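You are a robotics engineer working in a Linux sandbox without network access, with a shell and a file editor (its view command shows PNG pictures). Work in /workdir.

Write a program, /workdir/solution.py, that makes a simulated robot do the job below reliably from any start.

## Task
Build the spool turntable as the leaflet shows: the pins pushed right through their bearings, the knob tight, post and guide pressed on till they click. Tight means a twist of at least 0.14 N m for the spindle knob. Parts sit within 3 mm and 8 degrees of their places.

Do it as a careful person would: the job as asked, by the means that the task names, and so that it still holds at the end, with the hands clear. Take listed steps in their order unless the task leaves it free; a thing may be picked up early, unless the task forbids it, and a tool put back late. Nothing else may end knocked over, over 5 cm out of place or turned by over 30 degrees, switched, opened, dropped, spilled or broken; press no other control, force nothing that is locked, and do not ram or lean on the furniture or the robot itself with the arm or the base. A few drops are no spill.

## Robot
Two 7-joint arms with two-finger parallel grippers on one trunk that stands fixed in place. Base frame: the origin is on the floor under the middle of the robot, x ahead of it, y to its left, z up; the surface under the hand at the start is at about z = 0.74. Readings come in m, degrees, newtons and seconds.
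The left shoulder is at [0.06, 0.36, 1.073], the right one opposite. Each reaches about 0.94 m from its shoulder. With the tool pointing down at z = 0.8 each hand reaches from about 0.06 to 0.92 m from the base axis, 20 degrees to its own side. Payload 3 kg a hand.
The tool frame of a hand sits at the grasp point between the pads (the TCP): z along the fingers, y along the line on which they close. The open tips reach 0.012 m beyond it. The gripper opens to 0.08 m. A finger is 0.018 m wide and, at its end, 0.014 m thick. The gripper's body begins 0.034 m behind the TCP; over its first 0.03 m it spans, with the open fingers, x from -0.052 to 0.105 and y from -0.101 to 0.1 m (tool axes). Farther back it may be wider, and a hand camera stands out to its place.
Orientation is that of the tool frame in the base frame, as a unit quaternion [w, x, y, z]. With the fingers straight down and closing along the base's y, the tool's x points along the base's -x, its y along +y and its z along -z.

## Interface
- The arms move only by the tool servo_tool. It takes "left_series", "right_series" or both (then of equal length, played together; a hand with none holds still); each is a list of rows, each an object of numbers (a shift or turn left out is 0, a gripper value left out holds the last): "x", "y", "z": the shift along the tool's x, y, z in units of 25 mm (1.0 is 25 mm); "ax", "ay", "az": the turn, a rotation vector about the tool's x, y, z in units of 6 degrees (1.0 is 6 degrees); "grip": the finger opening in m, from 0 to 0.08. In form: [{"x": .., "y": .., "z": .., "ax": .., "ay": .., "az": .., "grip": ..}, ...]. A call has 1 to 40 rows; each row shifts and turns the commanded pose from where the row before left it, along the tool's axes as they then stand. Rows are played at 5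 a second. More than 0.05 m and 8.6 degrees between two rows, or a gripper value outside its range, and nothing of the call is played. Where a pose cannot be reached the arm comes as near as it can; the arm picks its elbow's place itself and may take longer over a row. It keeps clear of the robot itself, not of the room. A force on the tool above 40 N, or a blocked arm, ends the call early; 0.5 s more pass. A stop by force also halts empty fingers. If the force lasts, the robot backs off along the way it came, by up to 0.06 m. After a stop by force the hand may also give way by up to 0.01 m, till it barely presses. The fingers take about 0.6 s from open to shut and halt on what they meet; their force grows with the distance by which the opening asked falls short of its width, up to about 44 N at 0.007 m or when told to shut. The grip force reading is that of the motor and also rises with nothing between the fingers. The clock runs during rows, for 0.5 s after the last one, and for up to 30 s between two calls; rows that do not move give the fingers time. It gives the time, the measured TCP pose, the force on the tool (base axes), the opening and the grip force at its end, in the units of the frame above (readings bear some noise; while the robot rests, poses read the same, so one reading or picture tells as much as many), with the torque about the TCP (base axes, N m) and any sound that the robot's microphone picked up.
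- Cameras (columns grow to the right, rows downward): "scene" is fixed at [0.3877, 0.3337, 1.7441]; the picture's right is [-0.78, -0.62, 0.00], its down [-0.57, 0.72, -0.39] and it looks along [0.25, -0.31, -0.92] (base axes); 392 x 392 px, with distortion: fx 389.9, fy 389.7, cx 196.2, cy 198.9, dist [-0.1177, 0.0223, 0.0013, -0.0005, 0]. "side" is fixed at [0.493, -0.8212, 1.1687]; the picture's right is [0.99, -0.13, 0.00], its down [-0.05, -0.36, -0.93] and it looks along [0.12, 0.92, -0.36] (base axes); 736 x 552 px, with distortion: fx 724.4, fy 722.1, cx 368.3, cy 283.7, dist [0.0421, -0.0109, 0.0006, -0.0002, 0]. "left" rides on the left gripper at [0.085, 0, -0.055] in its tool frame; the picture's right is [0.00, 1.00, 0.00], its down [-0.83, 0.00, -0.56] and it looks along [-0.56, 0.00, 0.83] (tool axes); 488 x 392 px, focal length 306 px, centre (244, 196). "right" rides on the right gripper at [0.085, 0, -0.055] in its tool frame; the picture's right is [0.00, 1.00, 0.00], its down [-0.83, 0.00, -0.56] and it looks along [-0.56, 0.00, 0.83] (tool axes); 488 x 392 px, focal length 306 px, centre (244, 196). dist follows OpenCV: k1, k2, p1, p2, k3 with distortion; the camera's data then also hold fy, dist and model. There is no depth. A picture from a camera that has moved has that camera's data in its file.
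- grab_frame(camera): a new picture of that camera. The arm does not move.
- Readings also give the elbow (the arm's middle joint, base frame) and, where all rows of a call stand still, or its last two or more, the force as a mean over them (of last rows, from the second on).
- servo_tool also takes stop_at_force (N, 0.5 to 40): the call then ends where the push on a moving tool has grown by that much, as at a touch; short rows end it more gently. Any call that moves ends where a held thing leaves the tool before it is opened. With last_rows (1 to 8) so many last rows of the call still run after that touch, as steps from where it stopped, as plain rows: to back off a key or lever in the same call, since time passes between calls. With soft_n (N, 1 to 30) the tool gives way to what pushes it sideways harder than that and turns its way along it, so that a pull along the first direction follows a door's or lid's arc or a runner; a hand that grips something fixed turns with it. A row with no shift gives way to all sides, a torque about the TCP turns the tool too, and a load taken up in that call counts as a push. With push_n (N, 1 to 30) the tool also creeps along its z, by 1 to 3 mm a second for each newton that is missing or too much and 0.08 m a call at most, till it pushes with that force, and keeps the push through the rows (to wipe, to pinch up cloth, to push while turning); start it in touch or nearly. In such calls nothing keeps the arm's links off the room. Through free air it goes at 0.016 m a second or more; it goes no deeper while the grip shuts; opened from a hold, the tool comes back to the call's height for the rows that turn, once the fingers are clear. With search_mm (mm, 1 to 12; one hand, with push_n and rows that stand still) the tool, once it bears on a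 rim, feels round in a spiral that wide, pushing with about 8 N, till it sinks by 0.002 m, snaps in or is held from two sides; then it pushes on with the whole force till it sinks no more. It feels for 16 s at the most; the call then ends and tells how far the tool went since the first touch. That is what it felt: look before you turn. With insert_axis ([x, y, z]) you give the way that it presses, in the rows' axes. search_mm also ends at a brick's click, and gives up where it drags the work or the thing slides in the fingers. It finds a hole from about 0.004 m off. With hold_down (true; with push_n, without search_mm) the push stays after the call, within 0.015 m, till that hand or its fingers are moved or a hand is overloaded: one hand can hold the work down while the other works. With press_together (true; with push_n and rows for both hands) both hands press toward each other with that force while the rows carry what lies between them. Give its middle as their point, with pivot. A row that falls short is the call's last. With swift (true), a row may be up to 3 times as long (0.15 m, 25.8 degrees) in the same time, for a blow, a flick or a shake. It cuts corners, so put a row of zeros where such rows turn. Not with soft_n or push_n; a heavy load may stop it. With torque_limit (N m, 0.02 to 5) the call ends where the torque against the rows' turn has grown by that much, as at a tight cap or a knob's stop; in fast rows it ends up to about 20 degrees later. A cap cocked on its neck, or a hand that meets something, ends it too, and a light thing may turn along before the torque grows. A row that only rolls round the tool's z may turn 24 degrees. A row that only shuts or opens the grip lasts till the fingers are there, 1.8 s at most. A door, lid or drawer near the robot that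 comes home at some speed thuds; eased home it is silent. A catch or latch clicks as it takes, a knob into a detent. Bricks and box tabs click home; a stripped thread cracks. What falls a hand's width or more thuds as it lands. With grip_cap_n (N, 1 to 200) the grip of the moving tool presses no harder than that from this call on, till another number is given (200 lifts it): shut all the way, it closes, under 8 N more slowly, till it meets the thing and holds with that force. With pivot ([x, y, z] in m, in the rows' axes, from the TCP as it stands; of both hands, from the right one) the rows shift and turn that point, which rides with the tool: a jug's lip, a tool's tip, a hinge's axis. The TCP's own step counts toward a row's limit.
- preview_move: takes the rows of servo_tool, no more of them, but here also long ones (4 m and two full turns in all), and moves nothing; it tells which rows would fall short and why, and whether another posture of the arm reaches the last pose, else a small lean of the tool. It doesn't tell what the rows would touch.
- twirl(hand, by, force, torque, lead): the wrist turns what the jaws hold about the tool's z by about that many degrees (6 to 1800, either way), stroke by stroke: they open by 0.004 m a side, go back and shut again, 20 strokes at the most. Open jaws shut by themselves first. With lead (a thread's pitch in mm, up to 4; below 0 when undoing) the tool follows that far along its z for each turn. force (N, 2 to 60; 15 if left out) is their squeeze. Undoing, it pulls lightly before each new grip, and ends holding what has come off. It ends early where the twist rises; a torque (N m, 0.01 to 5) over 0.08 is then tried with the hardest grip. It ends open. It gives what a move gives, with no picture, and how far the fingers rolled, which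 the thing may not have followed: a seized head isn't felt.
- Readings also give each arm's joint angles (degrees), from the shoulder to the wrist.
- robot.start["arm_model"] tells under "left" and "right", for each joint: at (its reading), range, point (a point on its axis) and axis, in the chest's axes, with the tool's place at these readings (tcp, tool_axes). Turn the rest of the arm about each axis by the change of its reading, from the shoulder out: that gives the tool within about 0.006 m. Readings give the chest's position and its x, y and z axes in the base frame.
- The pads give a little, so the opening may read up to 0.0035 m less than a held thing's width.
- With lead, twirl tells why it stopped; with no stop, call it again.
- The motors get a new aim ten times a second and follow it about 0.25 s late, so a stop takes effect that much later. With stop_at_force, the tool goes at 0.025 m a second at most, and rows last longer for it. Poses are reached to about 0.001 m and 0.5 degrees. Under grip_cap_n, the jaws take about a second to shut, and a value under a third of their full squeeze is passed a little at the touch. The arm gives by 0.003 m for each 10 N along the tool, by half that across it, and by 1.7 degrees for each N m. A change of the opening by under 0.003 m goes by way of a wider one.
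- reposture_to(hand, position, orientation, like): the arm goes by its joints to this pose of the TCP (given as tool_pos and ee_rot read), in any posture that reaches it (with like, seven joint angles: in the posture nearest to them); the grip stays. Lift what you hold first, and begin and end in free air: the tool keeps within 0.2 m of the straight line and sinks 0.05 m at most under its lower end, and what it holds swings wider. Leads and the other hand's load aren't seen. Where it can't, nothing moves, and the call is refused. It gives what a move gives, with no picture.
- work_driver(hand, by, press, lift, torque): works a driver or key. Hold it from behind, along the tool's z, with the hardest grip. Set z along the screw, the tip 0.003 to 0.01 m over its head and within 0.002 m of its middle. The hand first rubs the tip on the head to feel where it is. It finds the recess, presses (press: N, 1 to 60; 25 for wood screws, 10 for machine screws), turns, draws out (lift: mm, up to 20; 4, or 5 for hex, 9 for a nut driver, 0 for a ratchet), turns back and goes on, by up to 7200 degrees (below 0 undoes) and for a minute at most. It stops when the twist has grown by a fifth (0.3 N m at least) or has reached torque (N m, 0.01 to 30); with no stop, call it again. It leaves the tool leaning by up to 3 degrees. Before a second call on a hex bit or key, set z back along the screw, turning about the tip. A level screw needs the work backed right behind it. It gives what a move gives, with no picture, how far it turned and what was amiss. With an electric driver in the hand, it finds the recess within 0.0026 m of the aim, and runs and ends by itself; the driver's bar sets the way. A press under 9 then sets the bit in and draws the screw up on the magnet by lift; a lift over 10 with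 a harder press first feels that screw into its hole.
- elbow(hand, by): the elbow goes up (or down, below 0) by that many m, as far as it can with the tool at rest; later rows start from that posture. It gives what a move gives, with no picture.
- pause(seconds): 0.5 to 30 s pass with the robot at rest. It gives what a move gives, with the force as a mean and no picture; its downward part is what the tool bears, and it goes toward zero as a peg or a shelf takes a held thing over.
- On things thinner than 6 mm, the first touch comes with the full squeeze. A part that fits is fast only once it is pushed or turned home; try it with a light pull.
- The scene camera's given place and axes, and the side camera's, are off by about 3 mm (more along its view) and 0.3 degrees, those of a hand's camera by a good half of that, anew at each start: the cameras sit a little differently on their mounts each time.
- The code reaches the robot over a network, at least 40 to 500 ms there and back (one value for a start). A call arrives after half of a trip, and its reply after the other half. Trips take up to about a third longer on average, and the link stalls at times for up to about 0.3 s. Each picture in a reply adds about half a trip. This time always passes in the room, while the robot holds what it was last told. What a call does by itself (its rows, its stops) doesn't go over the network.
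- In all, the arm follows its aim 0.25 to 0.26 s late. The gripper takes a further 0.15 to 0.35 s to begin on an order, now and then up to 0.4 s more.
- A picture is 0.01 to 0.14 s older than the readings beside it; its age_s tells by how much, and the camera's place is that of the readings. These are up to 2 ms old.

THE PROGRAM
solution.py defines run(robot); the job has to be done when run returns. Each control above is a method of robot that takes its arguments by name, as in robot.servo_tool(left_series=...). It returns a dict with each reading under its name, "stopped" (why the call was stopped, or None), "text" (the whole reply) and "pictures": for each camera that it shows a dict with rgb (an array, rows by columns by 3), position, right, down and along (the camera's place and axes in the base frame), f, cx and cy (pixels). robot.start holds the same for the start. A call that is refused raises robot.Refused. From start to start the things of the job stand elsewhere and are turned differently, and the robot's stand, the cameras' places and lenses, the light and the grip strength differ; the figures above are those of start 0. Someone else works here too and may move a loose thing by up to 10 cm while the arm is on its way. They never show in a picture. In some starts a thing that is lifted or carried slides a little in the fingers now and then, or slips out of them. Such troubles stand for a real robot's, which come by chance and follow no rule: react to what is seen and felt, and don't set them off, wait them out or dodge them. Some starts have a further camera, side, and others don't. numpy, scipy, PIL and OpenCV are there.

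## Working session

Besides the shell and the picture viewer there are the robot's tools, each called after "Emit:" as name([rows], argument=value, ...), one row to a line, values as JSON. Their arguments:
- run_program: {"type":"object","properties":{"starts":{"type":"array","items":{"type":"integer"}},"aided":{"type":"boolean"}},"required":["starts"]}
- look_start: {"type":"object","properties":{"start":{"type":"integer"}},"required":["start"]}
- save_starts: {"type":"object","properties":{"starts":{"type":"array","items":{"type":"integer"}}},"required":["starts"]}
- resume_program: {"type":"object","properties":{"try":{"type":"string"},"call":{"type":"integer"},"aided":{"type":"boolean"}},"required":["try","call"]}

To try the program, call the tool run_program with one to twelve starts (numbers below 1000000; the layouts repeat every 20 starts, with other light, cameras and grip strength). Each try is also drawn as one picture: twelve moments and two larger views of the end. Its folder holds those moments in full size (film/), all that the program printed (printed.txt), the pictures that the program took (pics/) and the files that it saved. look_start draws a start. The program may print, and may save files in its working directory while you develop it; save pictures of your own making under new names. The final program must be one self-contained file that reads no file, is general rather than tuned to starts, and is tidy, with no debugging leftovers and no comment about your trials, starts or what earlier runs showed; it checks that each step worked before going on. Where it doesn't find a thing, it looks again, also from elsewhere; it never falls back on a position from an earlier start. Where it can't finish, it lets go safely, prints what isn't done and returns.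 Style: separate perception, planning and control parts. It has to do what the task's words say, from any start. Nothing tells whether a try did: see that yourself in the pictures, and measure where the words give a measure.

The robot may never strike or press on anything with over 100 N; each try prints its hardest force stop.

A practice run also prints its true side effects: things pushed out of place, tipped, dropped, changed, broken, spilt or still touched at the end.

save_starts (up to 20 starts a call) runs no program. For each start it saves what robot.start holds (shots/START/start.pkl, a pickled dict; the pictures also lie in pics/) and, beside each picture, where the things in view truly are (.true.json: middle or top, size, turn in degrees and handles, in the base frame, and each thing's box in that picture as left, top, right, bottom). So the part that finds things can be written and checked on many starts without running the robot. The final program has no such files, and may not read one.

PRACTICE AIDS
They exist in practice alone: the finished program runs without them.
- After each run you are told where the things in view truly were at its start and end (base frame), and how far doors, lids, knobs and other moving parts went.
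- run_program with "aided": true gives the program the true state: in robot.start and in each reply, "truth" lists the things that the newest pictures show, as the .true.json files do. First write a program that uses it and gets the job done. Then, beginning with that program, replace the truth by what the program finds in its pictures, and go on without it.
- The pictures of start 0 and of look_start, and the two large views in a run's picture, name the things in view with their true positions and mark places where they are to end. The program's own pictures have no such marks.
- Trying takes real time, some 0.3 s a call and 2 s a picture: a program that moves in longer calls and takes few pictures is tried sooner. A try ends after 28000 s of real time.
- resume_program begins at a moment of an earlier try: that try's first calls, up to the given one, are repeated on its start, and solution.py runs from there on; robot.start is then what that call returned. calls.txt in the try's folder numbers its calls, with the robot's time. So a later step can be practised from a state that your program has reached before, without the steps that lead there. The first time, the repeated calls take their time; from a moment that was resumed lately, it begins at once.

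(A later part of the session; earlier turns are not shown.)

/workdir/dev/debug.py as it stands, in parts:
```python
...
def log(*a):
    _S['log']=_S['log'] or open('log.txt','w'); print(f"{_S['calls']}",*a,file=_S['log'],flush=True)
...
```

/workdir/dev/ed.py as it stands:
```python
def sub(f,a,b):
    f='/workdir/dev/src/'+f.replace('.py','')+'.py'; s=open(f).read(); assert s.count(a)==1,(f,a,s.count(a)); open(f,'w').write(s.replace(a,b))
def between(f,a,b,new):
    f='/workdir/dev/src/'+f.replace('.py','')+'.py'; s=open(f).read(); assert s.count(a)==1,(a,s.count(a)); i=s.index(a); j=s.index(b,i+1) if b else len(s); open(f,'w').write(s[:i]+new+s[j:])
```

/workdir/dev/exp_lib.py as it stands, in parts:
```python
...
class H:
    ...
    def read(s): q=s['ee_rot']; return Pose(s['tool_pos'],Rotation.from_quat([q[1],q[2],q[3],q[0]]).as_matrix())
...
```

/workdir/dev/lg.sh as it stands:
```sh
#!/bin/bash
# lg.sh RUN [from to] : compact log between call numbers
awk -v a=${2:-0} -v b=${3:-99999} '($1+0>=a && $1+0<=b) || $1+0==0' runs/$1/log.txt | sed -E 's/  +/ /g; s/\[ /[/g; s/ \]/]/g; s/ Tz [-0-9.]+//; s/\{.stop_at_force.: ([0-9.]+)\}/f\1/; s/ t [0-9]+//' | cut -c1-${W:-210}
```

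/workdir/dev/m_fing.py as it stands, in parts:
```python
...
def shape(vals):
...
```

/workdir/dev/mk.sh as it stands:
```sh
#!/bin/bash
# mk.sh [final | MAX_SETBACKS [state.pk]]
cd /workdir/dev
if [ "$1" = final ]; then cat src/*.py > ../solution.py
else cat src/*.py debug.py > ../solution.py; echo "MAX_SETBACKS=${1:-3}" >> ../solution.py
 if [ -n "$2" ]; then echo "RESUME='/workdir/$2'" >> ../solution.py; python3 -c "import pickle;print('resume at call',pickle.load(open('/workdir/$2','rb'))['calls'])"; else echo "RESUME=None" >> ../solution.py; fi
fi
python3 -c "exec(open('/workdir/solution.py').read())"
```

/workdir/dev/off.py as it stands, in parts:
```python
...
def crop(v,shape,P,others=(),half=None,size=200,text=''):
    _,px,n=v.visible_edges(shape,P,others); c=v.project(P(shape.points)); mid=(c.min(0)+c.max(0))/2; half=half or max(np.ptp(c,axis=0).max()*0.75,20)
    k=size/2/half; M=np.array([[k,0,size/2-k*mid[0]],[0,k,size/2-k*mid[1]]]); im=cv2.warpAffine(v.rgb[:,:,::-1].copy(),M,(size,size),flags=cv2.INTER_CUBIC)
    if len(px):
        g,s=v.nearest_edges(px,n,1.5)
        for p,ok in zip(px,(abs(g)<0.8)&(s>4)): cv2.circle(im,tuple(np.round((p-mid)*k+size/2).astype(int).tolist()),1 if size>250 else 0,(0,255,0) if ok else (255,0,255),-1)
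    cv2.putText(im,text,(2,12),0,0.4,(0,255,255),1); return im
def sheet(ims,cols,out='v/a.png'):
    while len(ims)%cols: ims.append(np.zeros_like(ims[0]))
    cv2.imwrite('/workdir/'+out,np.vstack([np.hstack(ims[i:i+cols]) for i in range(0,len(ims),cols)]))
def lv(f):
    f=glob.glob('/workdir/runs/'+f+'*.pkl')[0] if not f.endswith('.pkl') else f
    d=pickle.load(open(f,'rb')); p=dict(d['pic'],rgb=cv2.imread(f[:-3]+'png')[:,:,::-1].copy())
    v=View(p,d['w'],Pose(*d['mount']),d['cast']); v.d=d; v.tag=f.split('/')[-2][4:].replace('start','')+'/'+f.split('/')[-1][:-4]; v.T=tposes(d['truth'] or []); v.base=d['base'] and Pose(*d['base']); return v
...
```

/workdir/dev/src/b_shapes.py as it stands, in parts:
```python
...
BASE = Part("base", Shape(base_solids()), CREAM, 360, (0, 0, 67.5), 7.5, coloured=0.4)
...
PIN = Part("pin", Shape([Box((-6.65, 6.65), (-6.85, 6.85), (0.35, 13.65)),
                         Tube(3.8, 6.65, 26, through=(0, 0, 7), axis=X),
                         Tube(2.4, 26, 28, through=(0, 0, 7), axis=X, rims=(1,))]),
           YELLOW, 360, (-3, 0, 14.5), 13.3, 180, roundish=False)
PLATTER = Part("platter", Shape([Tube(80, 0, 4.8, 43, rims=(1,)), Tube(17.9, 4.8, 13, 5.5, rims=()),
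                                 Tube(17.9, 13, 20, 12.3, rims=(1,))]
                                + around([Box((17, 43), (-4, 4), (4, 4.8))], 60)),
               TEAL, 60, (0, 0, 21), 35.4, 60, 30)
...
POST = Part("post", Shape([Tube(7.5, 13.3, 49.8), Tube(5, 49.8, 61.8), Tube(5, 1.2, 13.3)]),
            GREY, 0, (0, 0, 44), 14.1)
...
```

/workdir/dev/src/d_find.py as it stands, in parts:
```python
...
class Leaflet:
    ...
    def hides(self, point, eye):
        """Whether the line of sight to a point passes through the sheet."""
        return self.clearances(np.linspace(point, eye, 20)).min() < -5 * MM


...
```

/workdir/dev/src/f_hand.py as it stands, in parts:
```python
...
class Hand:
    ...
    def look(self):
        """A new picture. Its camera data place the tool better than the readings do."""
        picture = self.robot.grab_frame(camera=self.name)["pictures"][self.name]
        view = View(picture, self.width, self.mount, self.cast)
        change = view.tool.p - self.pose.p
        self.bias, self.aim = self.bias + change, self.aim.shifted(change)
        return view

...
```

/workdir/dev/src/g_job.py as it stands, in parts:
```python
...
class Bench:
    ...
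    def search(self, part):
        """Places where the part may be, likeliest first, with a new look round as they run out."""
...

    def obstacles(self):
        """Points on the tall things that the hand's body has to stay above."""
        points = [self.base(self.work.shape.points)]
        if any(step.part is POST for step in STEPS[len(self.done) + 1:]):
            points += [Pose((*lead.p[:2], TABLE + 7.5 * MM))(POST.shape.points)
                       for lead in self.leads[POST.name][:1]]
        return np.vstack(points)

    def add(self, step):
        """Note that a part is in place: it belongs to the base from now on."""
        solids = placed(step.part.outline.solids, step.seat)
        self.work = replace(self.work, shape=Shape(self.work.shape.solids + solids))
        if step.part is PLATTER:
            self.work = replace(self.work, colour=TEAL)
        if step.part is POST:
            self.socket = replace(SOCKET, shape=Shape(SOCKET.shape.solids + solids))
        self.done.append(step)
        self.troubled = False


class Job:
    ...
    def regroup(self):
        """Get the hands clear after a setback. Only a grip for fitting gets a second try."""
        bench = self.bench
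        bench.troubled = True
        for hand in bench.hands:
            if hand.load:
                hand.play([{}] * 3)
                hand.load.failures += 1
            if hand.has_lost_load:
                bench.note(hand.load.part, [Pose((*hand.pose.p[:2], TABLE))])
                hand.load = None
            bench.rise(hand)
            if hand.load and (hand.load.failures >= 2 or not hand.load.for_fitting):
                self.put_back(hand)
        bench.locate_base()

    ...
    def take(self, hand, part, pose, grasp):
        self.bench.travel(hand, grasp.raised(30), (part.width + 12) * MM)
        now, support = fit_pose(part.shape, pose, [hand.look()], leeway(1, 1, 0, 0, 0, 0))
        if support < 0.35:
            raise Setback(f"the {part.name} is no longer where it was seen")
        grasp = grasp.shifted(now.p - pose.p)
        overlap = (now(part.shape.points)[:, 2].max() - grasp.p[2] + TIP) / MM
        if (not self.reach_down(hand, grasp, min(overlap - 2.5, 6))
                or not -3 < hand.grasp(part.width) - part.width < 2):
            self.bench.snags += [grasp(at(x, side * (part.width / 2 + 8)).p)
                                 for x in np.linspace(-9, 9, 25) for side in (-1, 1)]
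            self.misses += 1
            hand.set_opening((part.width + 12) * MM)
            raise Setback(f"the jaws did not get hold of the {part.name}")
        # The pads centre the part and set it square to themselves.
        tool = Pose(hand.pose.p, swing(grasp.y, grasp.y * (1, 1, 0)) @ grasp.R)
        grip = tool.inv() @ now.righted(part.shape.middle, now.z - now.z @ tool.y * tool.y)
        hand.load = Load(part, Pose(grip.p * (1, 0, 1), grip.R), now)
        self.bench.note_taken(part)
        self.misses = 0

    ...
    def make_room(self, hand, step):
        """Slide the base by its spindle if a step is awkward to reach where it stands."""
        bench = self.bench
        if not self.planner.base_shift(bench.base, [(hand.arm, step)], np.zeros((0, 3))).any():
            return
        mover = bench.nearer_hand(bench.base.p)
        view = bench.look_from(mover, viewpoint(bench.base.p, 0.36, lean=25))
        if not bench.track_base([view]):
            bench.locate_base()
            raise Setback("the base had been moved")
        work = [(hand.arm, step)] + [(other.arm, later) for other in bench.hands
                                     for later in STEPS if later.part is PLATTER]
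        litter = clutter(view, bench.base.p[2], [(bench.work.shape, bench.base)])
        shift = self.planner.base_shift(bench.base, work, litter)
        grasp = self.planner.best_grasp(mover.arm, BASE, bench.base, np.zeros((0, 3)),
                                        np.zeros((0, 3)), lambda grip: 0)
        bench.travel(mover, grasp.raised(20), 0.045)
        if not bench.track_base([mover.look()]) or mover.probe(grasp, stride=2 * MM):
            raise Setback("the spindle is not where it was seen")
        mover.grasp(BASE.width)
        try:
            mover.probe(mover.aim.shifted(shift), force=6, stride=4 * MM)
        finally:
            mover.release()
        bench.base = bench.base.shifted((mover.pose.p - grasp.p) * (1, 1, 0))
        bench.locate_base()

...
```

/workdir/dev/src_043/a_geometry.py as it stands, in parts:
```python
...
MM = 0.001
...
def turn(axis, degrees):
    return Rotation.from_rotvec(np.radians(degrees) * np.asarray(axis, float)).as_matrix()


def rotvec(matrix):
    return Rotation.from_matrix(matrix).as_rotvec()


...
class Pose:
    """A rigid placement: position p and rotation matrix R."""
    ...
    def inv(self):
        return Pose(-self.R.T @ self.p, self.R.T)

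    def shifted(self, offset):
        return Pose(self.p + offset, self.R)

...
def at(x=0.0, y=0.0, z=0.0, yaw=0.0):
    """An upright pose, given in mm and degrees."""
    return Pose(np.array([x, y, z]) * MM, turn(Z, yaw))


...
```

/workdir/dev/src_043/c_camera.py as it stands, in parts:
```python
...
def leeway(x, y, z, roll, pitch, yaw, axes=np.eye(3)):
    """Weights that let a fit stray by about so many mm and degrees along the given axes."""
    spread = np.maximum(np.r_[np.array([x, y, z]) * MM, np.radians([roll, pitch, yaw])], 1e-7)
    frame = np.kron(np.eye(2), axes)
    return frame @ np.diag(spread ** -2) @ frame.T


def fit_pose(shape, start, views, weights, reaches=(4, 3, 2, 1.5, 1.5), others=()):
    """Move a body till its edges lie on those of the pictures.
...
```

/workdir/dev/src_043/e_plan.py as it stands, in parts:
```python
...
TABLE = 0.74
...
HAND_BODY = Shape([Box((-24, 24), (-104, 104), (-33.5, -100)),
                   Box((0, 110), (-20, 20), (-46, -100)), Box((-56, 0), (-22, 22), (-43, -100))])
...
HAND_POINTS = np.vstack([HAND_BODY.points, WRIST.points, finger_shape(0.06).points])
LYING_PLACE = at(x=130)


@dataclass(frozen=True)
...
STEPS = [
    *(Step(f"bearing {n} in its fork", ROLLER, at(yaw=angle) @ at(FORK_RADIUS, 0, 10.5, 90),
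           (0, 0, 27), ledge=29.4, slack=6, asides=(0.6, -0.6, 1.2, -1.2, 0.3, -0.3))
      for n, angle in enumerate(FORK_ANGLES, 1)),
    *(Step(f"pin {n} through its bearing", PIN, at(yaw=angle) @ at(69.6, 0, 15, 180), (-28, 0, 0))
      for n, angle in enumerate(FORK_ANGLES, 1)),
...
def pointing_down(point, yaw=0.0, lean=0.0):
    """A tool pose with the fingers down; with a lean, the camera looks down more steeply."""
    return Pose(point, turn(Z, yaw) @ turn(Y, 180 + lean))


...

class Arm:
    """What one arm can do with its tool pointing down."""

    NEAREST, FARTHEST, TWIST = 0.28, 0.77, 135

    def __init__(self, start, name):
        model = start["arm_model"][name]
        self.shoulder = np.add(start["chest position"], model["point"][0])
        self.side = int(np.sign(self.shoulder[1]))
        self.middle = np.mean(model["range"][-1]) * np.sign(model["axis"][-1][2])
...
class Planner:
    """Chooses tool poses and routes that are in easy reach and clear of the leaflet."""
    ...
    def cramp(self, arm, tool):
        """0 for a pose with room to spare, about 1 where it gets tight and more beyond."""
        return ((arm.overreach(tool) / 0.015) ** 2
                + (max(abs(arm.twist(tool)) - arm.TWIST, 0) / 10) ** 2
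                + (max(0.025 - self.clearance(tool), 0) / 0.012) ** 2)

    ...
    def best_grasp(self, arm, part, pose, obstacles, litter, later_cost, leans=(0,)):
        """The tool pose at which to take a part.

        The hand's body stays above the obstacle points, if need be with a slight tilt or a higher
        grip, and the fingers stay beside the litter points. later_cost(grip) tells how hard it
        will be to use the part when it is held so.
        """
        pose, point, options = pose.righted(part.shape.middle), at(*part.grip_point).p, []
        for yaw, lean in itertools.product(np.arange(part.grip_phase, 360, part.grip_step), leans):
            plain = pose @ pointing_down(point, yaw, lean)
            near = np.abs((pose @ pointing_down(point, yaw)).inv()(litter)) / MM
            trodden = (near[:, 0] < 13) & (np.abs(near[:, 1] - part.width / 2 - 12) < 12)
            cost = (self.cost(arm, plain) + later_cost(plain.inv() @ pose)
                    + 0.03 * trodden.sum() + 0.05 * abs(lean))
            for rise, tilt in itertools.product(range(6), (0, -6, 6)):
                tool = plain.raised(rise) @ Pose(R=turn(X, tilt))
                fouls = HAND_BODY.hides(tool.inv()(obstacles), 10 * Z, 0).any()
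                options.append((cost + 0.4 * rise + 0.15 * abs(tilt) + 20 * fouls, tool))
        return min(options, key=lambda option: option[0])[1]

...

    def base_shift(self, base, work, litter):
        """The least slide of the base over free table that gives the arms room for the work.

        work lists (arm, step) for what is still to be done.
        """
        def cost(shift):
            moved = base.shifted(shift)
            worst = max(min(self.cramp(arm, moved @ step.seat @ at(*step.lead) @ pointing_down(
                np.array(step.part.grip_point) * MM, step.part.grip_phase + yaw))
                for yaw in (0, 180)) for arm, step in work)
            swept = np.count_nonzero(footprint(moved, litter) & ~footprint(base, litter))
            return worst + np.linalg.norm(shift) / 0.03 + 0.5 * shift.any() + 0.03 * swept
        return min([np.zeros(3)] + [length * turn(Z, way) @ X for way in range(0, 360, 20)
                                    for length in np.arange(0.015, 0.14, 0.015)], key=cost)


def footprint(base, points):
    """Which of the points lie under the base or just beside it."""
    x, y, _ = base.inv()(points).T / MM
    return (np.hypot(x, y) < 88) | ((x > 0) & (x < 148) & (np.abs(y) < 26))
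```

View /workdir/v/a.png

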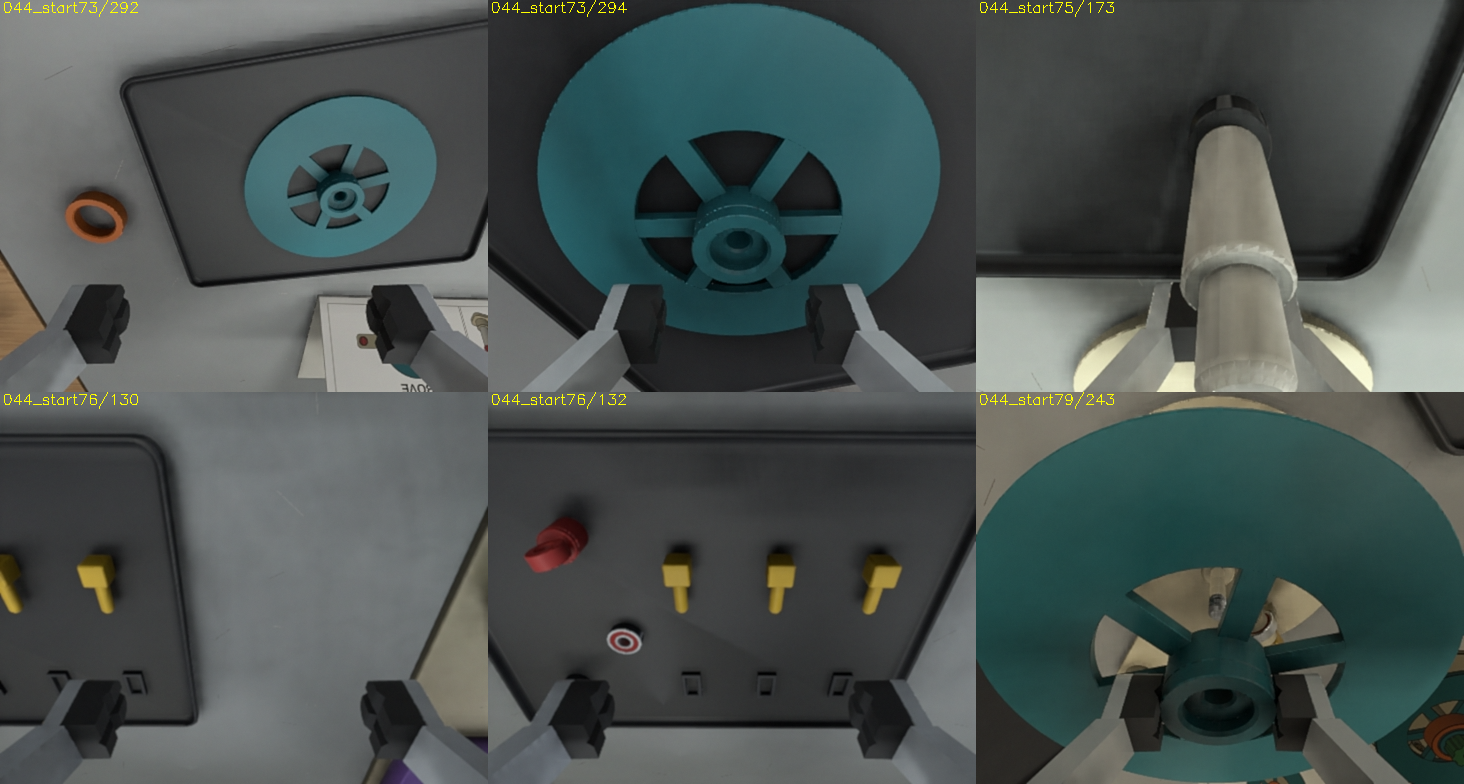

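```bash
cd /workdir; grep " mount" runs/044_*/log.txt runs/042_*/log.txt | sed 's/runs.//; s/.log.txt:[0-9]*//' | paste - - | cut -c1-120; cat > /tmp/t.py <<'E'
exec(open('dev/off.py').read())
import re
v=lv('044_start73/294'); P=Pose(np.array([630.3,-106.6,745.5])*MM,turn(Z,46))
Q,s=fit_pose(PLATTER.shape,P,[v],leeway(2,2,2,0,0,0)); print('free z',(Q.p-P.p)/MM,s)
Q2,s=fit_pose(PLATTER.shape,P,[v],leeway(2,2,2,2,2,2)); print('free all',(Q2.p-P.p)/MM,np.degrees(rotvec(Q2.R@P.R.T)),s, v.focal)
sheet([crop(v,PLATTER.shape,P,size=600,half=215),crop(v,PLATTER.shape,Q,size=600,half=215)],2)
# base jumps
for f in sorted(glob.glob('runs/0[2-9]*/log.txt')):
    last=None; mr=False
    for l in open(f):
        if 'make_room' in l: mr=True
        m=re.search(r'(follow|spot base \S+locate_base \[\')\s*\[\s*([-\d.]+)\s+([-\d.]+)',l)
        if m:
            p=np.array([float(m.group(2)),float(m.group(3))])
            if last is not None and np.linalg.norm(p-last)>14 and not mr: print(f,l[:90].strip(),p-last)
            last=p
            if 'spot' in l: mr=False
E
python3 /tmp/t.py; grep -l "no longer where" runs/*/log.txt | xargs grep "no longer where" | cut -c1-110
```

```text
044_start70   mount [ 1.5 -0.1 -0.4]	044_start70   mount [-0.3 -1.8  0.4]
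044_start71   mount [-0.6  0.3 -3.4]	044_start71   mount [-2.1 -1.9  0.4]
044_start72   mount [-0.5 -0.9  1.4]	044_start72   mount [0.7 0.1 1. ]
044_start73   mount [-5.1  0.8  5.7]	044_start73   mount [-1.1 -1.3  1.9]
044_start74   mount [-0.2 -1.2 -2.1]	044_start74   mount [ 0.7  1.1 -4.5]
044_start75   mount [ 0.5 -1.3 -3. ]	044_start75   mount [-1.9 -1.1  1.7]
044_start76   mount [-1.4 -0.1 -1.9]	044_start76   mount [0.8 0.1 1.8]
044_start77   mount [-1.1 -0.5 -1. ]	044_start77   mount [-2.2  0.   2.5]
044_start78   mount [ 1.7 -0.6 -1. ]	044_start78   mount [-0.1  0.3  1.8]
044_start79   mount [ 0.9  0.8 -1.5]	044_start79   mount [ 0.3  0.6 -0.2]
042_start60   mount [-0.   1.6 -1.4]	042_start60   mount [ 0.4  0.1 -0. ]
042_start61   mount [ 0.3  0.3 -4.4]	042_start61   mount [ 2.7  0.8 -2.8]
042_start62   mount [-1.7  1.6  0.1]	042_start62   mount [-1.3 -1.4  0.7]
042_start63   mount [ 0.1 -0.5 -3.7]	042_start63   mount [ 0.1 -1.   0.2]
042_start64   mount [-1.3  1.1  4.1]	042_start64   mount [-2.  -2.5  0.5]
042_start65   mount [ 1.7  0.5 -3. ]	042_start65   mount [-0.4  1.3  0.7]
042_start66   mount [-2.1 -0.8 -0.1]	042_start66   mount [ 1.9 -0.6 -2.7]
042_start67   mount [ 2.3 -0.4 -2.5]	042_start67   mount [-0.9 -2.3 -0.7]
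042_start68   mount [-0.9 -0.3  1.5]	042_start68   mount [-0.6 -1.5 -1.5]
042_start69   mount [ 3.  -1.8 -2.6]	042_start69   mount [ 0.5 -0.8 -0.8]
free z [0.06 0.09 0.77] 0.6684027777777778
free all [0.04 0.09 0.74] [-0.2  -0.01  0.27] 0.6875 306.0
runs/044_start70/log.txt 522   spot base 522_locate_base ['[660.2  71.9 739.7]|-28 0.48'] [-9.6 14.8]
runs/019_start12/log.txt:288 SETBACK the collar is no longer where it was seen
runs/019_start7/log.txt:420 SETBACK the guide is no longer where it was seen
runs/019_start8/log.txt:253 SETBACK the flat bearing is no longer where it was seen
runs/019_start9/log.txt:266 SETBACK the platter is no longer where it was seen
runs/021_start1/log.txt:315 SETBACK the knob is no longer where it was seen
runs/022_start5/log.txt:278 SETBACK the collar is no longer where it was seen
runs/024_start18/log.txt:180 SETBACK the platter is no longer where it was seen
runs/027_start46/log.txt:264 SETBACK the flat bearing is no longer where it was seen
runs/027_start47/log.txt:343 SETBACK the knob is no longer where it was seen
runs/032_start48/log.txt:165 SETBACK the post is no longer where it was seen
runs/032_start48/log.txt:316 SETBACK the post is no longer where it was seen
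runs/033_start37/log.txt:349 SETBACK the hub bearing is no longer where it was seen
runs/033_start38/log.txt:265 SETBACK the platter is no longer where it was seen
runs/036_start12/log.txt:160 SETBACK the post is no longer where it was seen
runs/036_start12/log.txt:197 SETBACK the post is no longer where it was seen
runs/036_start12/log.txt:233 SETBACK the post is no longer where it was seen
runs/036_start14/log.txt:152 SETBACK the post is no longer where it was seen
runs/036_start5/log.txt:155 SETBACK the post is no longer where it was seen
runs/042_start65/log.txt:221 SETBACK the platter is no longer where it was seen
runs/042_start69/log.txt:295 SETBACK the collar is no longer where it was seen
```

View /workdir/v/a.png

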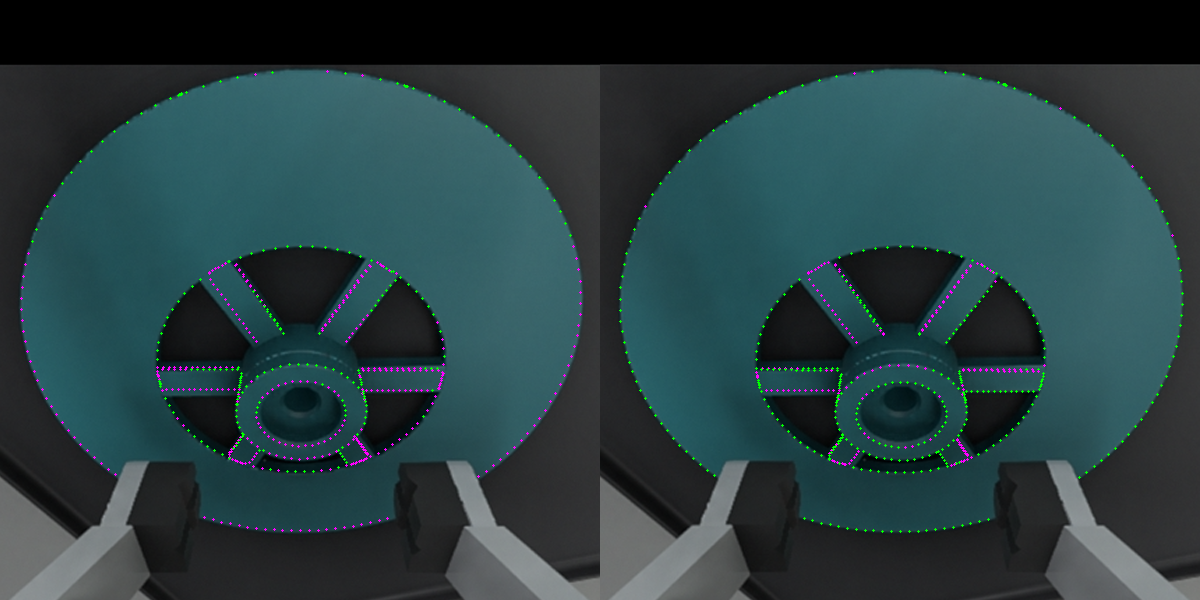

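```bash
cd /workdir; cat > /tmp/e.py <<'E'
exec(open('/workdir/dev/ed.py').read())
sub('g_job','[hand.look()], leeway(1, 1, 0, 0, 0, 0))','[hand.look()], leeway(1, 1, 0.1, 0, 0, 0))')
E
python3 /tmp/e.py; cat > /tmp/t.py <<'E'
exec(open('dev/off.py').read())
for d in sorted(glob.glob('runs/042_*')+glob.glob('runs/044_*')):
    out=[]
    for k in (3,4,5):
        s=pickle.load(open(f'{d}/state{k+1}.pk','rb')); b=Pose(*s['base']); post=Pose(*s['leads']['post'][0]); st=STEPS[k]
        true=[l for l in open(d+'/log.txt') if 'refine post' in l][0].split('[')[1].split()[:2]
        err=np.linalg.norm(post.p[:2]/MM-np.array(true,float))
        c=[]
        for lead in (st.lead,(0,0,0)):
            tool=b@st.seat@at(*lead)@pointing_down(np.array(PIN.grip_point)*MM)
            x,y,_=np.abs(tool.inv()(np.r_[np.array(true,float)*MM,0.74]))/MM
            c.append(np.hypot(max(x-24,0),max(y-104,0))-5)
        out.append(round(min(c)))
    print(d[5:],out,'post-base dist',round(np.linalg.norm((post.p-b.p)[:2])/MM),'lead err',round(err))
E
python3 /tmp/t.py
```

```text
042_start60 [79, 218, 138] post-base dist 226 lead err 4
042_start61 [124, 40, 143] post-base dist 171 lead err 3
042_start62 [104, 24, 145] post-base dist 157 lead err 2
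042_start63 [77, 169, 159] post-base dist 210 lead err 4
042_start64 [83, 180, 155] post-base dist 212 lead err 2
042_start65 [194, 101, 41] post-base dist 189 lead err 3
042_start66 [168, 280, 109] post-base dist 275 lead err 3
042_start67 [120, 19, 119] post-base dist 150 lead err 1
042_start68 [169, 256, 109] post-base dist 264 lead err 4
042_start69 [115, 41, 158] post-base dist 173 lead err 0
044_start70 [90, 19, 154] post-base dist 155 lead err 2
044_start71 [199, 62, 123] post-base dist 203 lead err 1
044_start72 [231, 66, 42] post-base dist 195 lead err 3
044_start73 [217, 45, 39] post-base dist 176 lead err 1
044_start74 [140, 133, 45] post-base dist 175 lead err 3
044_start75 [123, 23, 124] post-base dist 153 lead err 2
044_start76 [149, 282, 94] post-base dist 264 lead err 4
044_start77 [100, 20, 146] post-base dist 155 lead err 1
044_start78 [87, 278, 102] post-base dist 237 lead err 2
044_start79 [101, 31, 157] post-base dist 167 lead err 3
```

```bash
cd /workdir; cat > /tmp/e.py <<'E'
exec(open('/workdir/dev/ed.py').read())
sub('e_plan','''LYING_PLACE = at(x=130)
''','''LYING_PLACE = at(x=130)
NO_POINTS = np.zeros((0, 3))
''')
sub('e_plan','''class Arm:
''','''def fouls(tool, obstacles, margin=0.0):
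    """Whether the hand's body, on its way down to this pose, meets any of the points."""
    return HAND_BODY.hides(tool.inv()(obstacles), 10 * Z, margin).any()


class Arm:
''')
sub('e_plan','''                fouls = HAND_BODY.hides(tool.inv()(obstacles), 10 * Z, 0).any()
                options.append((cost + 0.4 * rise + 0.15 * abs(tilt) + 20 * fouls, tool))
''','''                options.append((cost + 0.4 * rise + 0.15 * abs(tilt) + 20 * fouls(tool, obstacles),
                                tool))
''')
between('e_plan','    def base_shift','def footprint','''    def base_shift(self, base, work, obstacles, litter):
        """The least slide of the base over free table that gives the arms room for the work.

        work lists (arm, step) for what is still to be done.
        """
        def want_of_room(arm, step, moved):
            ready, point = moved @ step.seat @ at(*step.lead), at(*step.part.grip_point).p
            tools = [ready @ pointing_down(point, step.part.grip_phase + yaw) for yaw in (0, 180)]
            return min(self.cramp(arm, tool) + 20 * fouls(tool, obstacles, 4 * MM)
                       for tool in tools)

        def cost(shift):
            moved = base.shifted(shift)
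            worst = max(want_of_room(arm, step, moved) for arm, step in work)
            swept = np.count_nonzero(footprint(moved, litter) & ~footprint(base, litter))
            return worst + np.linalg.norm(shift) / 0.03 + 0.5 * shift.any() + 0.03 * swept
        return min([np.zeros(3)] + [length * turn(Z, way) @ X for way in range(0, 360, 20)
                                    for length in np.arange(0.015, 0.14, 0.015)], key=cost)


''')
between('g_job','    def obstacles','    def add(','''    def waiting_post(self):
        """Points on the post, as long as it stands by and other parts are due."""
        waits = any(step.part is POST for step in STEPS[len(self.done) + 1:])
        if not waits or not self.leads[POST.name]:
            return NO_POINTS
        return Pose((*self.leads[POST.name][0].p[:2], TABLE + 7.5 * MM))(POST.shape.points)

    def obstacles(self):
        """Points on the tall things that the hand's body has to stay above."""
        return np.vstack([self.base(self.work.shape.points), self.waiting_post()])

''')
sub('g_job','''        bench = self.bench
        if not self.planner.base_shift(bench.base, [(hand.arm, step)], np.zeros((0, 3))).any():
''','''        bench, post = self.bench, self.bench.waiting_post()
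        if not self.planner.base_shift(bench.base, [(hand.arm, step)], post, NO_POINTS).any():
''')
sub('g_job','''        shift = self.planner.base_shift(bench.base, work, litter)
        grasp = self.planner.best_grasp(mover.arm, BASE, bench.base, np.zeros((0, 3)),
                                        np.zeros((0, 3)), lambda grip: 0)
''','''        shift = self.planner.base_shift(bench.base, work, post, litter)
        grasp = self.planner.best_grasp(mover.arm, BASE, bench.base, post, NO_POINTS,
                                        lambda grip: 0)
''')
E
python3 /tmp/e.py; cat > /tmp/t.py <<'E'
exec(open('dev/off.py').read())
st0=pickle.load(open(glob.glob('shots/*/start.pkl')[0],'rb'))
pl=Planner()
for d in sorted(glob.glob('runs/042_*')+glob.glob('runs/044_*')):
    out=[]
    for k in (0,1,2,3,4,5,6):
        s=pickle.load(open(f'{d}/state{k+1}.pk','rb')); b=Pose(*s['base']); post=Pose(*s['leads']['post'][0]); st=STEPS[k]
        pts=Pose((*post.p[:2],TABLE+7.5*MM))(POST.shape.points); arm=Arm(st0,'left')
        t=time.time(); a=pl.base_shift(b,[(arm,st)],pts,NO_POINTS); t=time.time()-t; c=pl.base_shift(b,[(arm,st)],NO_POINTS,NO_POINTS)
        if np.any(a!=c): print(d,k,a,c)
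print('t',t)
b=at(550,100,740,30); tool=b@STEPS[3].seat@at(*STEPS[3].lead)
pts=Pose((*tool(np.array([-.02,.1,0]))[:2],TABLE+7.5*MM))(POST.shape.points); print(pl.base_shift(b,[(arm,STEPS[3])],pts,NO_POINTS))
E
python3 /tmp/t.py; dev/mk.sh 100
```

```text
t 0.05029606819152832
[-0.01  0.01  0.  ]
```

Emit:
run_program(starts=[70,71,68])

```text
start 70: the program ran to its end; ended at 1035 s after 459 calls; force stops 0; side effects: none; picture: runs/045_start70/film.png
truly, at the start (base frame, m): turntable base middle [0.697, -0.007, 0.772], turned -91.0 degrees; ball bearing middle [0.699, 0.394, 0.757], turned 2.0 degrees; axle pin middle [0.609, 0.391, 0.753], turned -178.0 degrees; ball bearing middle [0.701, 0.339, 0.757], turned 2.0 degrees; axle pin middle [0.611, 0.336, 0.753], turned -178.0 degrees; ball bearing middle [0.704, 0.284, 0.757], turned 2.0 degrees; axle pin middle [0.614, 0.281, 0.753], turned -178.0 degrees; spool platter middle [0.626, -0.244, 0.756], turned -85.0 degrees; ball bearing middle [0.652, 0.223, 0.749], turned 44.0 degrees; spool collar middle [0.807, -0.367, 0.747], turned -5.0 degrees; spindle knob middle [0.52, -0.088, 0.746], turned -119.0 degrees; guide post middle [0.709, 0.2, 0.777], turned -88.0 degrees; filament guide middle [0.554, 0.035, 0.756], turned -31.0 degrees; bearing tray middle [0.645, 0.292, 0.748], turned -88.0 degrees; platter tray middle [0.63, -0.289, 0.746], turned -85.0 degrees
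truly, at the end (base frame, m): turntable base middle [0.661, 0.022, 0.772], turned -87.0 degrees; ball bearing middle [0.657, 0.104, 0.761], turned 3.0 degrees; axle pin middle [0.712, 0.024, 0.762], turned -117.0 degrees; ball bearing middle [0.616, 0.024, 0.761], turned -57.0 degrees; axle pin middle [0.657, 0.111, 0.762], turned 3.0 degrees; ball bearing middle [0.706, 0.028, 0.761], turned -117.0 degrees; axle pin middle [0.61, 0.02, 0.762], turned 123.0 degrees; spool platter middle [0.66, 0.052, 0.782], turned -148.0 degrees; ball bearing middle [0.66, 0.052, 0.79], turned -12.0 degrees; spool collar middle [0.66, 0.052, 0.784], turned 57.0 degrees; spindle knob middle [0.66, 0.052, 0.801], turned -52.0 degrees; guide post middle [0.665, -0.07, 0.78], turned -114.0 degrees; filament guide middle [0.665, -0.07, 0.815], turned 93.0 degrees; printed pulley middle [0.548, -0.68, 0.753], turned -90.0 degrees; printed cube middle [0.548, -0.77, 0.757], turned -82.0 degrees; green wiping cloth middle [0.606, 0.732, 0.763], its own corners [[0.566, 0.837, 0.742], [0.571, 0.75, 0.741], [0.67, 0.653, 0.741], [0.578, 0.778, 0.764]], 18% lying open
The turntable is built.

start 71: the program ran to its end; ended at 1064 s after 544 calls; force stops 0; side effects: none; picture: runs/045_start71/film.png
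truly, at the start (base frame, m): turntable base middle [0.487, 0.156, 0.772], turned -139.0 degrees; ball bearing middle [0.607, 0.55, 0.757], turned 0.0 degrees; axle pin middle [0.517, 0.55, 0.753], turned -180.0 degrees; ball bearing middle [0.607, 0.495, 0.757], turned 0.0 degrees; axle pin middle [0.517, 0.495, 0.753], turned -180.0 degrees; ball bearing middle [0.607, 0.44, 0.757], turned 0.0 degrees; axle pin middle [0.517, 0.44, 0.753], turned -180.0 degrees; spool platter middle [0.548, -0.085, 0.756], turned -90.0 degrees; ball bearing middle [0.56, 0.4, 0.749], turned -90.0 degrees; spool collar middle [0.504, -0.341, 0.747], turned 71.0 degrees; spindle knob middle [0.463, -0.21, 0.752], turned 115.0 degrees; guide post middle [0.608, 0.355, 0.777], turned -90.0 degrees; filament guide middle [0.462, 0.354, 0.762], turned 134.0 degrees; platter tray middle [0.548, -0.13, 0.746], turned -90.0 degrees; bearing tray middle [0.548, 0.45, 0.748], turned -90.0 degrees; turntable leaflet middle [0.858, 0.175, 0.873], turned -109.0 degrees
truly, at the end (base frame, m): turntable base middle [0.49, 0.154, 0.772], turned -130.0 degrees; ball bearing middle [0.543, 0.217, 0.761], turned -40.0 degrees; axle pin middle [0.53, 0.121, 0.762], turned -160.0 degrees; ball bearing middle [0.458, 0.186, 0.761], turned 80.0 degrees; axle pin middle [0.547, 0.223, 0.762], turned 140.0 degrees; ball bearing middle [0.527, 0.128, 0.761], turned -160.0 degrees; axle pin middle [0.451, 0.187, 0.762], turned -100.0 degrees; spool platter middle [0.509, 0.177, 0.782], turned -1.0 degrees; ball bearing middle [0.509, 0.177, 0.79], turned -5.0 degrees; spool collar middle [0.509, 0.177, 0.784], turned 82.0 degrees; spindle knob middle [0.509, 0.177, 0.801], turned -47.0 degrees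; guide post middle [0.431, 0.083, 0.78], turned -169.0 degrees; filament guide middle [0.431, 0.083, 0.815], turned 51.0 degrees; printed pulley middle [0.448, -0.53, 0.753], turned -90.0 degrees; printed cube middle [0.448, -0.62, 0.757], turned -82.0 degrees; cable clip packet middle [0.548, -0.525, 0.753], turned -86.0 degrees
bearing 3 in its fork: stopped in row 8 (left hand): the held thing left the tool; the commanded pose is now the measured one.
The turntable is built.

start 68: the program ran to its end; ended at 1218 s after 541 calls; force stops 0; side effects: none; picture: runs/045_start68/film.png
truly, at the start (base frame, m): turntable base middle [0.458, 0.105, 0.772], turned 92.0 degrees; ball bearing middle [0.614, 0.486, 0.757], turned -1.0 degrees; axle pin middle [0.524, 0.488, 0.753], turned 179.0 degrees; ball bearing middle [0.613, 0.431, 0.757], turned -1.0 degrees; axle pin middle [0.523, 0.433, 0.753], turned 179.0 degrees; ball bearing middle [0.611, 0.376, 0.757], turned -1.0 degrees; axle pin middle [0.521, 0.378, 0.753], turned 179.0 degrees; spool platter middle [0.548, -0.135, 0.756], turned -90.0 degrees; ball bearing middle [0.564, 0.337, 0.749], turned -91.0 degrees; spool collar middle [0.571, -0.287, 0.753], turned 25.0 degrees; spindle knob middle [0.544, -0.386, 0.746], turned -173.0 degrees; guide post middle [0.611, 0.291, 0.777], turned -91.0 degrees; filament guide middle [0.428, 0.286, 0.756], turned -146.0 degrees; bearing tray middle [0.553, 0.387, 0.748], turned -91.0 degrees; platter tray middle [0.548, -0.18, 0.746], turned -90.0 degrees; turntable leaflet middle [0.841, 0.018, 0.873], turned -82.0 degrees
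truly, at the end (base frame, m): turntable base middle [0.458, 0.105, 0.772], turned 92.0 degrees; ball bearing middle [0.414, 0.099, 0.761], turned -118.0 degrees; axle pin middle [0.524, 0.487, 0.753], turned 179.0 degrees; ball bearing middle [0.461, 0.023, 0.761], turned -179.0 degrees; axle pin middle [0.523, 0.432, 0.753], turned 178.0 degrees; ball bearing middle [0.481, 0.098, 0.759], turned 82.0 degrees; axle pin middle [0.521, 0.377, 0.753], turned 178.0 degrees; spool platter middle [0.548, -0.135, 0.756], turned -90.0 degrees; ball bearing middle [0.564, 0.336, 0.749], turned -91.0 degrees; spool collar middle [0.571, -0.287, 0.753], turned 25.0 degrees; spindle knob middle [0.544, -0.386, 0.746], turned -173.0 degrees; guide post middle [0.611, 0.289, 0.777], turned -92.0 degrees; filament guide middle [0.428, 0.286, 0.756], turned -146.0 degrees; printed pulley middle [0.448, -0.58, 0.753], turned -90.0 degrees; printed cube middle [0.448, -0.67, 0.757], turned -82.0 degrees; cable clip packet middle [0.548, -0.575, 0.753], turned -86.0 degrees
truly, parts that move: white carton left top flap turns from 90 (shut) to 0 (open) degrees: 0 at the start, 0 to 0 on the way, 0 at the end; white carton left wall turns from 90 (shut) to 0 (open) degrees: 2 at the start, 2 to 2 on the way, 2 at the end; white carton left bottom flap turns from 90 (shut) to 0 (open) degrees: 0 at the start, 0 to 0 on the way, 0 at the end; white carton front top flap turns from 90 (shut) to 0 (open) degrees: 0 at the start, 0 to 0 on the way, 0 at the end
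bearing 1 in its fork: stopped in row 8 (left hand): the held thing left the tool; the commanded pose is now the measured one.
bearing 1 in its fork: stopped in row 18 (left hand): the held thing left the tool; the commanded pose is now the measured one.
bearing 1 in its fork: the jaws did not get hold of the fork bearing.
bearing 2 in its fork: the fork bearing is no longer where it was seen.
Stopped: no fork bearing is to be seen.
Not done: bearing 3 in its fork, pin 1 through its bearing, pin 2 through its bearing, pin 3 through its bearing, platter on the spindle, bearing in the hub, collar over the hub, knob tight on the spindle, post clicked into its socket, guide clicked onto the post.
```

```bash
cd /workdir; W=170 dev/lg.sh 045_start68 26 260 | grep -v "move<travel [0-9]* \[\|move<park\|move<rise [0-9]* \[\|settle\|leads [pgckhb]" | cut -c1-170 | head -120
```

```text
26 spot base 026_locate_base ['[460.7 73.5 740.2]|92 0.53']
26 STEP bearing 1 in its fork
28 spot fork bearing 028_look ['[615.7 427.3 743.3]|-2 0.50']
30 spot fork bearing 028_look ['[615.7 427.3 743.3]|-2 0.50']
30 refine fork bearing [614. 429.4 746.4]|0 0.51 
30 spot fork bearing 030_look ['[615.9 430.9 743.6]|179 0.51']
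30 refine fork bearing [614. 429.4 746.4]|-179 0.51 
30 grasp plan [614. 429.4 768.4]|1 lean 0 cramp 0.0
32 take [613.7 429.5 746.4]|-179 d [-0.3 0.2 -0.] -0.0 0.77
33 > l probe<reach_down 5 f3.0 [614. 429.2 782.2]|0 F [0.2 0.2 0.2] w 18.5 0 
35 > l probe<reach_down 7 f3.0 [613.9 429.6 768.]|0 F [-0.6 0. -0.1] w 18.5 0 
36 . l set_opening<grasp 1 [613.9 429.5 768.]|0 F [-0.4 0.9 0.1] w 9.1 0 
37 . l set_opening<grasp 1 [614.1 429.6 768.3]|0 F [0.2 -0.1 1.2] w 7.1 37 
38 > l move<rise 8 STOP [614. 428. 834.2]|0 F [0.1 0.1 -0.9] w 0.0 29 ['stopped in row 8 (left hand): the held thing left the tool; the commanded pose is now the measured
38 SETBACK stopped in row 8 (left hand): the held thing left the tool; the commanded pose is now the measured one
39 . l regroup<install 3 [613.8 428.4 833.6]|0 F [-0.5 0.4 1.] w 0.0 29 
42 spot base 042_locate_base ['[460.7 73.7 740.2]|92 0.55']
44 spot fork bearing 044_look ['[615.6 447.5 743.2]|-125 0.44']
44 spot fork bearing 044_look ['[615.6 447.7 743.7]|0 0.80']
46 spot fork bearing 044_look ['[615.6 447.5 743.2]|-125 0.44']
46 refine fork bearing [613.7 448.7 745.5]|-45 0.25 
46 spot fork bearing 046_look ['[615.5 450.2 742.9]|-48 0.53', '[617.3 487.3 743.2]|1 0.47']
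46 refine fork bearing [613.8 448.8 745.8]|-44 0.29 
46 refine fork bearing [614.6 484. 747.1]|175 0.0 
46 spot fork bearing 044_look ['[615.6 447.7 743.7]|0 0.80']
46 refine fork bearing [614. 448.7 746.6]|0 0.75 FALLEN 
46 spot fork bearing 046_look ['[615.3 450. 743.7]|0 0.74']
46 refine fork bearing [614. 448.7 746.6]|0 0.74 FALLEN 
54 grasp plan [614. 448.7 759.6]|75 lean 0 cramp 0.0
56 take [613.9 448.5 746.6]|0 d [-0. -0.2 -0.] 0.0 0.7
57 > l probe<reach_down 4 f3.0 [614.2 448.1 774.]|75 F [0.2 -0.3 -0.8] w 32.8 0 
59 > l probe<reach_down 8 f3.0 [615.2 449. 759.2]|75 F [0.7 -0.1 -0.1] w 32.8 0 
60 . l set_opening<grasp 1 [615.2 449. 759.3]|75 F [0.9 -0.3 0.] w 24.3 0 
61 . l set_opening<grasp 1 [615.1 449. 759.3]|75 F [0.6 0.2 -0.3] w 20.6 37 
63 held fork bearing [1. 0. 12.8] d [0.2 0. 0.] [-0. 0. -0.] 0.62
65 > l probe<lower 9 f3.0 [750.4 367.1 768.]|-30 F [0.3 -0.9 0.8] w 20.6 37 
69 > l probe<lower 20 f3.0 STOP [751.7 367.2 753.6]|-30 F [-0.2 0.2 -0.4] w 20.6 37 
70 > l probe<lower 8 f3.0 STOP [751.8 367.2 753.6]|-30 F [-0.1 -0.3 -0.5] w 20.6 37 
71 . l set_opening<release 1 [751.9 367.2 753.6]|-30 F [-0.5 0.1 0.6] w 29.4 0 
72 grasp plan [751. 369.8 754.]|-120 lean 30 cramp 0.0
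74 take [750.5 367.8 740.]|-120 d [0.5 -0.2 -0.] 0.0 0.43
75 > l probe<reach_down 4 f3.0 [751.1 369.4 768.4]|-120 F [1. -0.2 -0.4] w 33.7 0 
77 > l probe<reach_down 8 f3.0 STOP [751.6 369.3 755.4]|-120 F [0.1 0.5 0.5] w 33.7 0 
78 > l probe<reach_down 1 f3.0 [751.7 369.4 755.4]|-120 F [-0.1 0.1 1.8] w 33.8 1 
79 . l set_opening<grasp 1 [751.6 369.8 755.3]|-120 F [-0.9 0.8 3.8] w 23.8 1 
80 . l set_opening<grasp 1 [751.5 369.8 755.3]|-120 F [-1.1 0. 3.4] w 20.6 37 
82 held fork bearing [6.1 0.1 14.4] d [0.4 0.1 0.] [0. -0. -0.] 0.68
84 > l probe<lower 8 f3.0 [814.8 481.3 770.3]|-120 F [0.4 0.7 0.] w 20.6 37 
88 > l probe<lower 20 f3.0 STOP [814. 479.7 754.2]|-120 F [-0.3 0.2 0.5] w 20.6 37 
89 > l probe<lower 7 f3.0 STOP [814.7 480.5 754.1]|-120 F [-0.2 0.4 0.4] w 20.6 37 
90 > l probe<lower 7 f3.0 STOP [814.7 480.3 754.1]|-120 F [-0.3 -0.6 -0.2] w 20.6 37 
91 . l set_opening<release 1 [814. 481. 754.2]|-120 F [0.6 0.3 0.7] w 29.7 0 
94 spot fork bearing 094_look []
94 spot fork bearing 094_look []
96 spot fork bearing 096_look ['[614.2 372.7 743.6]|-0 0.52', '[816. 489.7 742.5]|-28 0.47']
96 spot fork bearing 096_look []
98 spot fork bearing 096_look ['[614.2 372.7 743.6]|-0 0.52']
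98 refine fork bearing [612.7 374.5 746.2]|-0 0.51 
98 spot fork bearing 098_look ['[615. 376.2 743.1]|-1 0.47']
98 refine fork bearing [612.7 374.4 746.2]|-0 0.5 
98 spot fork bearing 096_look []
98 spot fork bearing 098_look []
98 grasp plan [612.7 374.5 768.2]|-0 lean 6 cramp 0.0
100 take [612.2 374.5 746.2]|-0 d [-0.5 0.1 -0.] -0.0 0.81
101 > l probe<reach_down 4 f3.0 [612.5 374.6 781.4]|-0 F [-0.3 0.1 -0.3] w 19.1 0 
105 > l probe<reach_down 7 f3.0 [612.1 375. 768.]|-0 F [-0.6 -0.6 -0.1] w 19.1 0 
106 . l set_opening<grasp 1 [612.1 375. 768.1]|-0 F [0.2 0.1 0.3] w 10.0 0 
107 . l set_opening<grasp 1 [612.2 375.5 768.1]|-0 F [-0.8 2.9 -0.4] w 6.6 37 
109 > l move<travel 18 STOP [462. 73.3 853.6]|-118 F [0.6 0.4 0.4] w 0.0 28 ['heard: thud', 'stopped in row 18 (left hand): the held thing left the tool; the commanded po
109 SETBACK stopped in row 18 (left hand): the held thing left the tool; the commanded pose is now the measured one
110 . l regroup<install 3 [462. 73.3 853.6]|-118 F [0.3 -0.1 0.7] w 0.0 28 
112 spot base 112_locate_base ['[460.3 73.3 740.3]|92 0.52']
114 spot fork bearing 114_look ['[486.8 94.9 743.3]|80 0.57', '[432.1 277.1 743.]|62 0.27']
114 spot fork bearing 114_look ['[486.3 93.2 742.8]|0 0.36']
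118 spot fork bearing 116_look ['[485.6 94.3 743.6]|-100 0.56']
118 refine fork bearing [482.6 97.3 748.3]|-99 0.41 
118 spot fork bearing 118_look ['[486. 100.8 742.9]|86 0.29']
118 refine fork bearing [482.5 97.3 748.2]|84 0.42 
118 spot fork bearing 116_look []
118 spot fork bearing 118_look []
118 grasp plan [482.5 97.3 771.2]|-96 lean 0 cramp 0.0
120 take [482.6 96.9 748.2]|84 d [0.1 -0.4 0.] -0.0 0.58
121 > l probe<reach_down 4 f3.0 [482.7 97.1 785.5]|-96 F [-0.5 -0.6 -0.1] w 19.2 0 
123 > l probe<reach_down 8 f3.0 STOP [483. 97.7 781.7]|-96 F [-0.7 -1. -0.3] w 19.2 0 
124 > l probe<reach_down 6 f3.0 STOP [483. 97.7 781.7]|-96 F [-0.8 0.5 0.2] w 19.2 0 
125 . l move<reach_down 1 [483.1 97.7 781.7]|-96 F [1. 0. -0.1] w 19.2 0 
126 . l set_opening<take 1 [483.1 97.7 781.7]|-96 F [0.6 -0.1 -0.3] w 19.2 0 
126 SETBACK the jaws did not get hold of the fork bearing
129 spot base 129_locate_base ['[460.5 73.7 740.4]|92 0.51']
131 spot fork bearing 131_look ['[434. 275.8 742.9]|81 0.52', '[431.5 303. 742.3]|119 0.39']
131 spot fork bearing 131_look ['[431.5 293.8 742.9]|0 0.34', '[436. 325.4 743.]|0 0.25']
135 spot fork bearing 133_look ['[435.4 290.9 741.9]|119 0.38', '[421.4 284. 742.9]|-127 0.27']
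135 refine fork bearing [429.8 284.1 750.5]|122 0.32 
135 refine fork bearing [424.6 288.2 737.3]|-127 0.2 
135 spot fork bearing 135_look ['[424.1 290.5 742.6]|126 0.49']
135 refine fork bearing [428.6 284.4 750.1]|126 0.3 
135 spot fork bearing 133_look []
135 spot fork bearing 135_look ['[426.7 287. 742.5]|0 0.28']
135 refine fork bearing [428.6 283.9 745.8]|0 0.21 FALLEN 
137 spot fork bearing 137_look []
137 spot fork bearing 137_look []
139 spot fork bearing 139_look ['[617.3 481.8 743.5]|-1 0.51']
139 spot fork bearing 139_look []
141 spot fork bearing 139_look ['[617.3 481.8 743.5]|-1 0.51']
141 refine fork bearing [615.3 483.2 746.2]|-1 0.5 
141 spot fork bearing 141_look ['[616.6 484.7 743.8]|1 0.45']
141 refine fork bearing [615.3 483.2 746.2]|-1 0.5 
141 spot fork bearing 139_look []
141 spot fork bearing 141_look ['[616.5 484.9 743.3]|0 0.26']
141 refine fork bearing [615.2 483.3 745.8]|0 0.0 FALLEN 
141 grasp plan [615.3 483.2 768.2]|-1 lean 0 cramp 0.0
143 take [614.9 482.9 746.2]|-1 d [-0.4 -0.3 -0.] -0.0 0.81
144 > l probe<reach_down 4 f3.0 [615.5 483.4 781.1]|-0 F [-0.6 -0.6 0.2] w 18.5 0 
148 > l probe<reach_down 7 f3.0 [614.9 483.2 767.7]|-0 F [-0.7 0. -1.] w 18.5 0 
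149 . l set_opening<grasp 1 [614.9 483.1 767.6]|-0 F [-0.2 -0.4 0.] w 8.9 0 
150 . l set_opening<grasp 1 [614.9 483.1 767.6]|-0 F [0.3 -0.8 0.8] w 6.7 37 
153 held fork bearing [-0.2 -0.1 21.4] d [-0.1 -0.1 -0.] [-0. 0. 0.] 0.72
153 follow [460.1 73.6 740.4]|92 d [-0.4 -0. -0.] -0.0 0.67
155 > l probe<bring 4 f3.0 [414.5 98.1 799.3]|-119 F [-0.4 0. 0.3] w 6.7 37 
156 held fork bearing [-0.3 0.3 21.4] d [-0.1 0.4 -0.] [0. 0. 0.] 0.51
```

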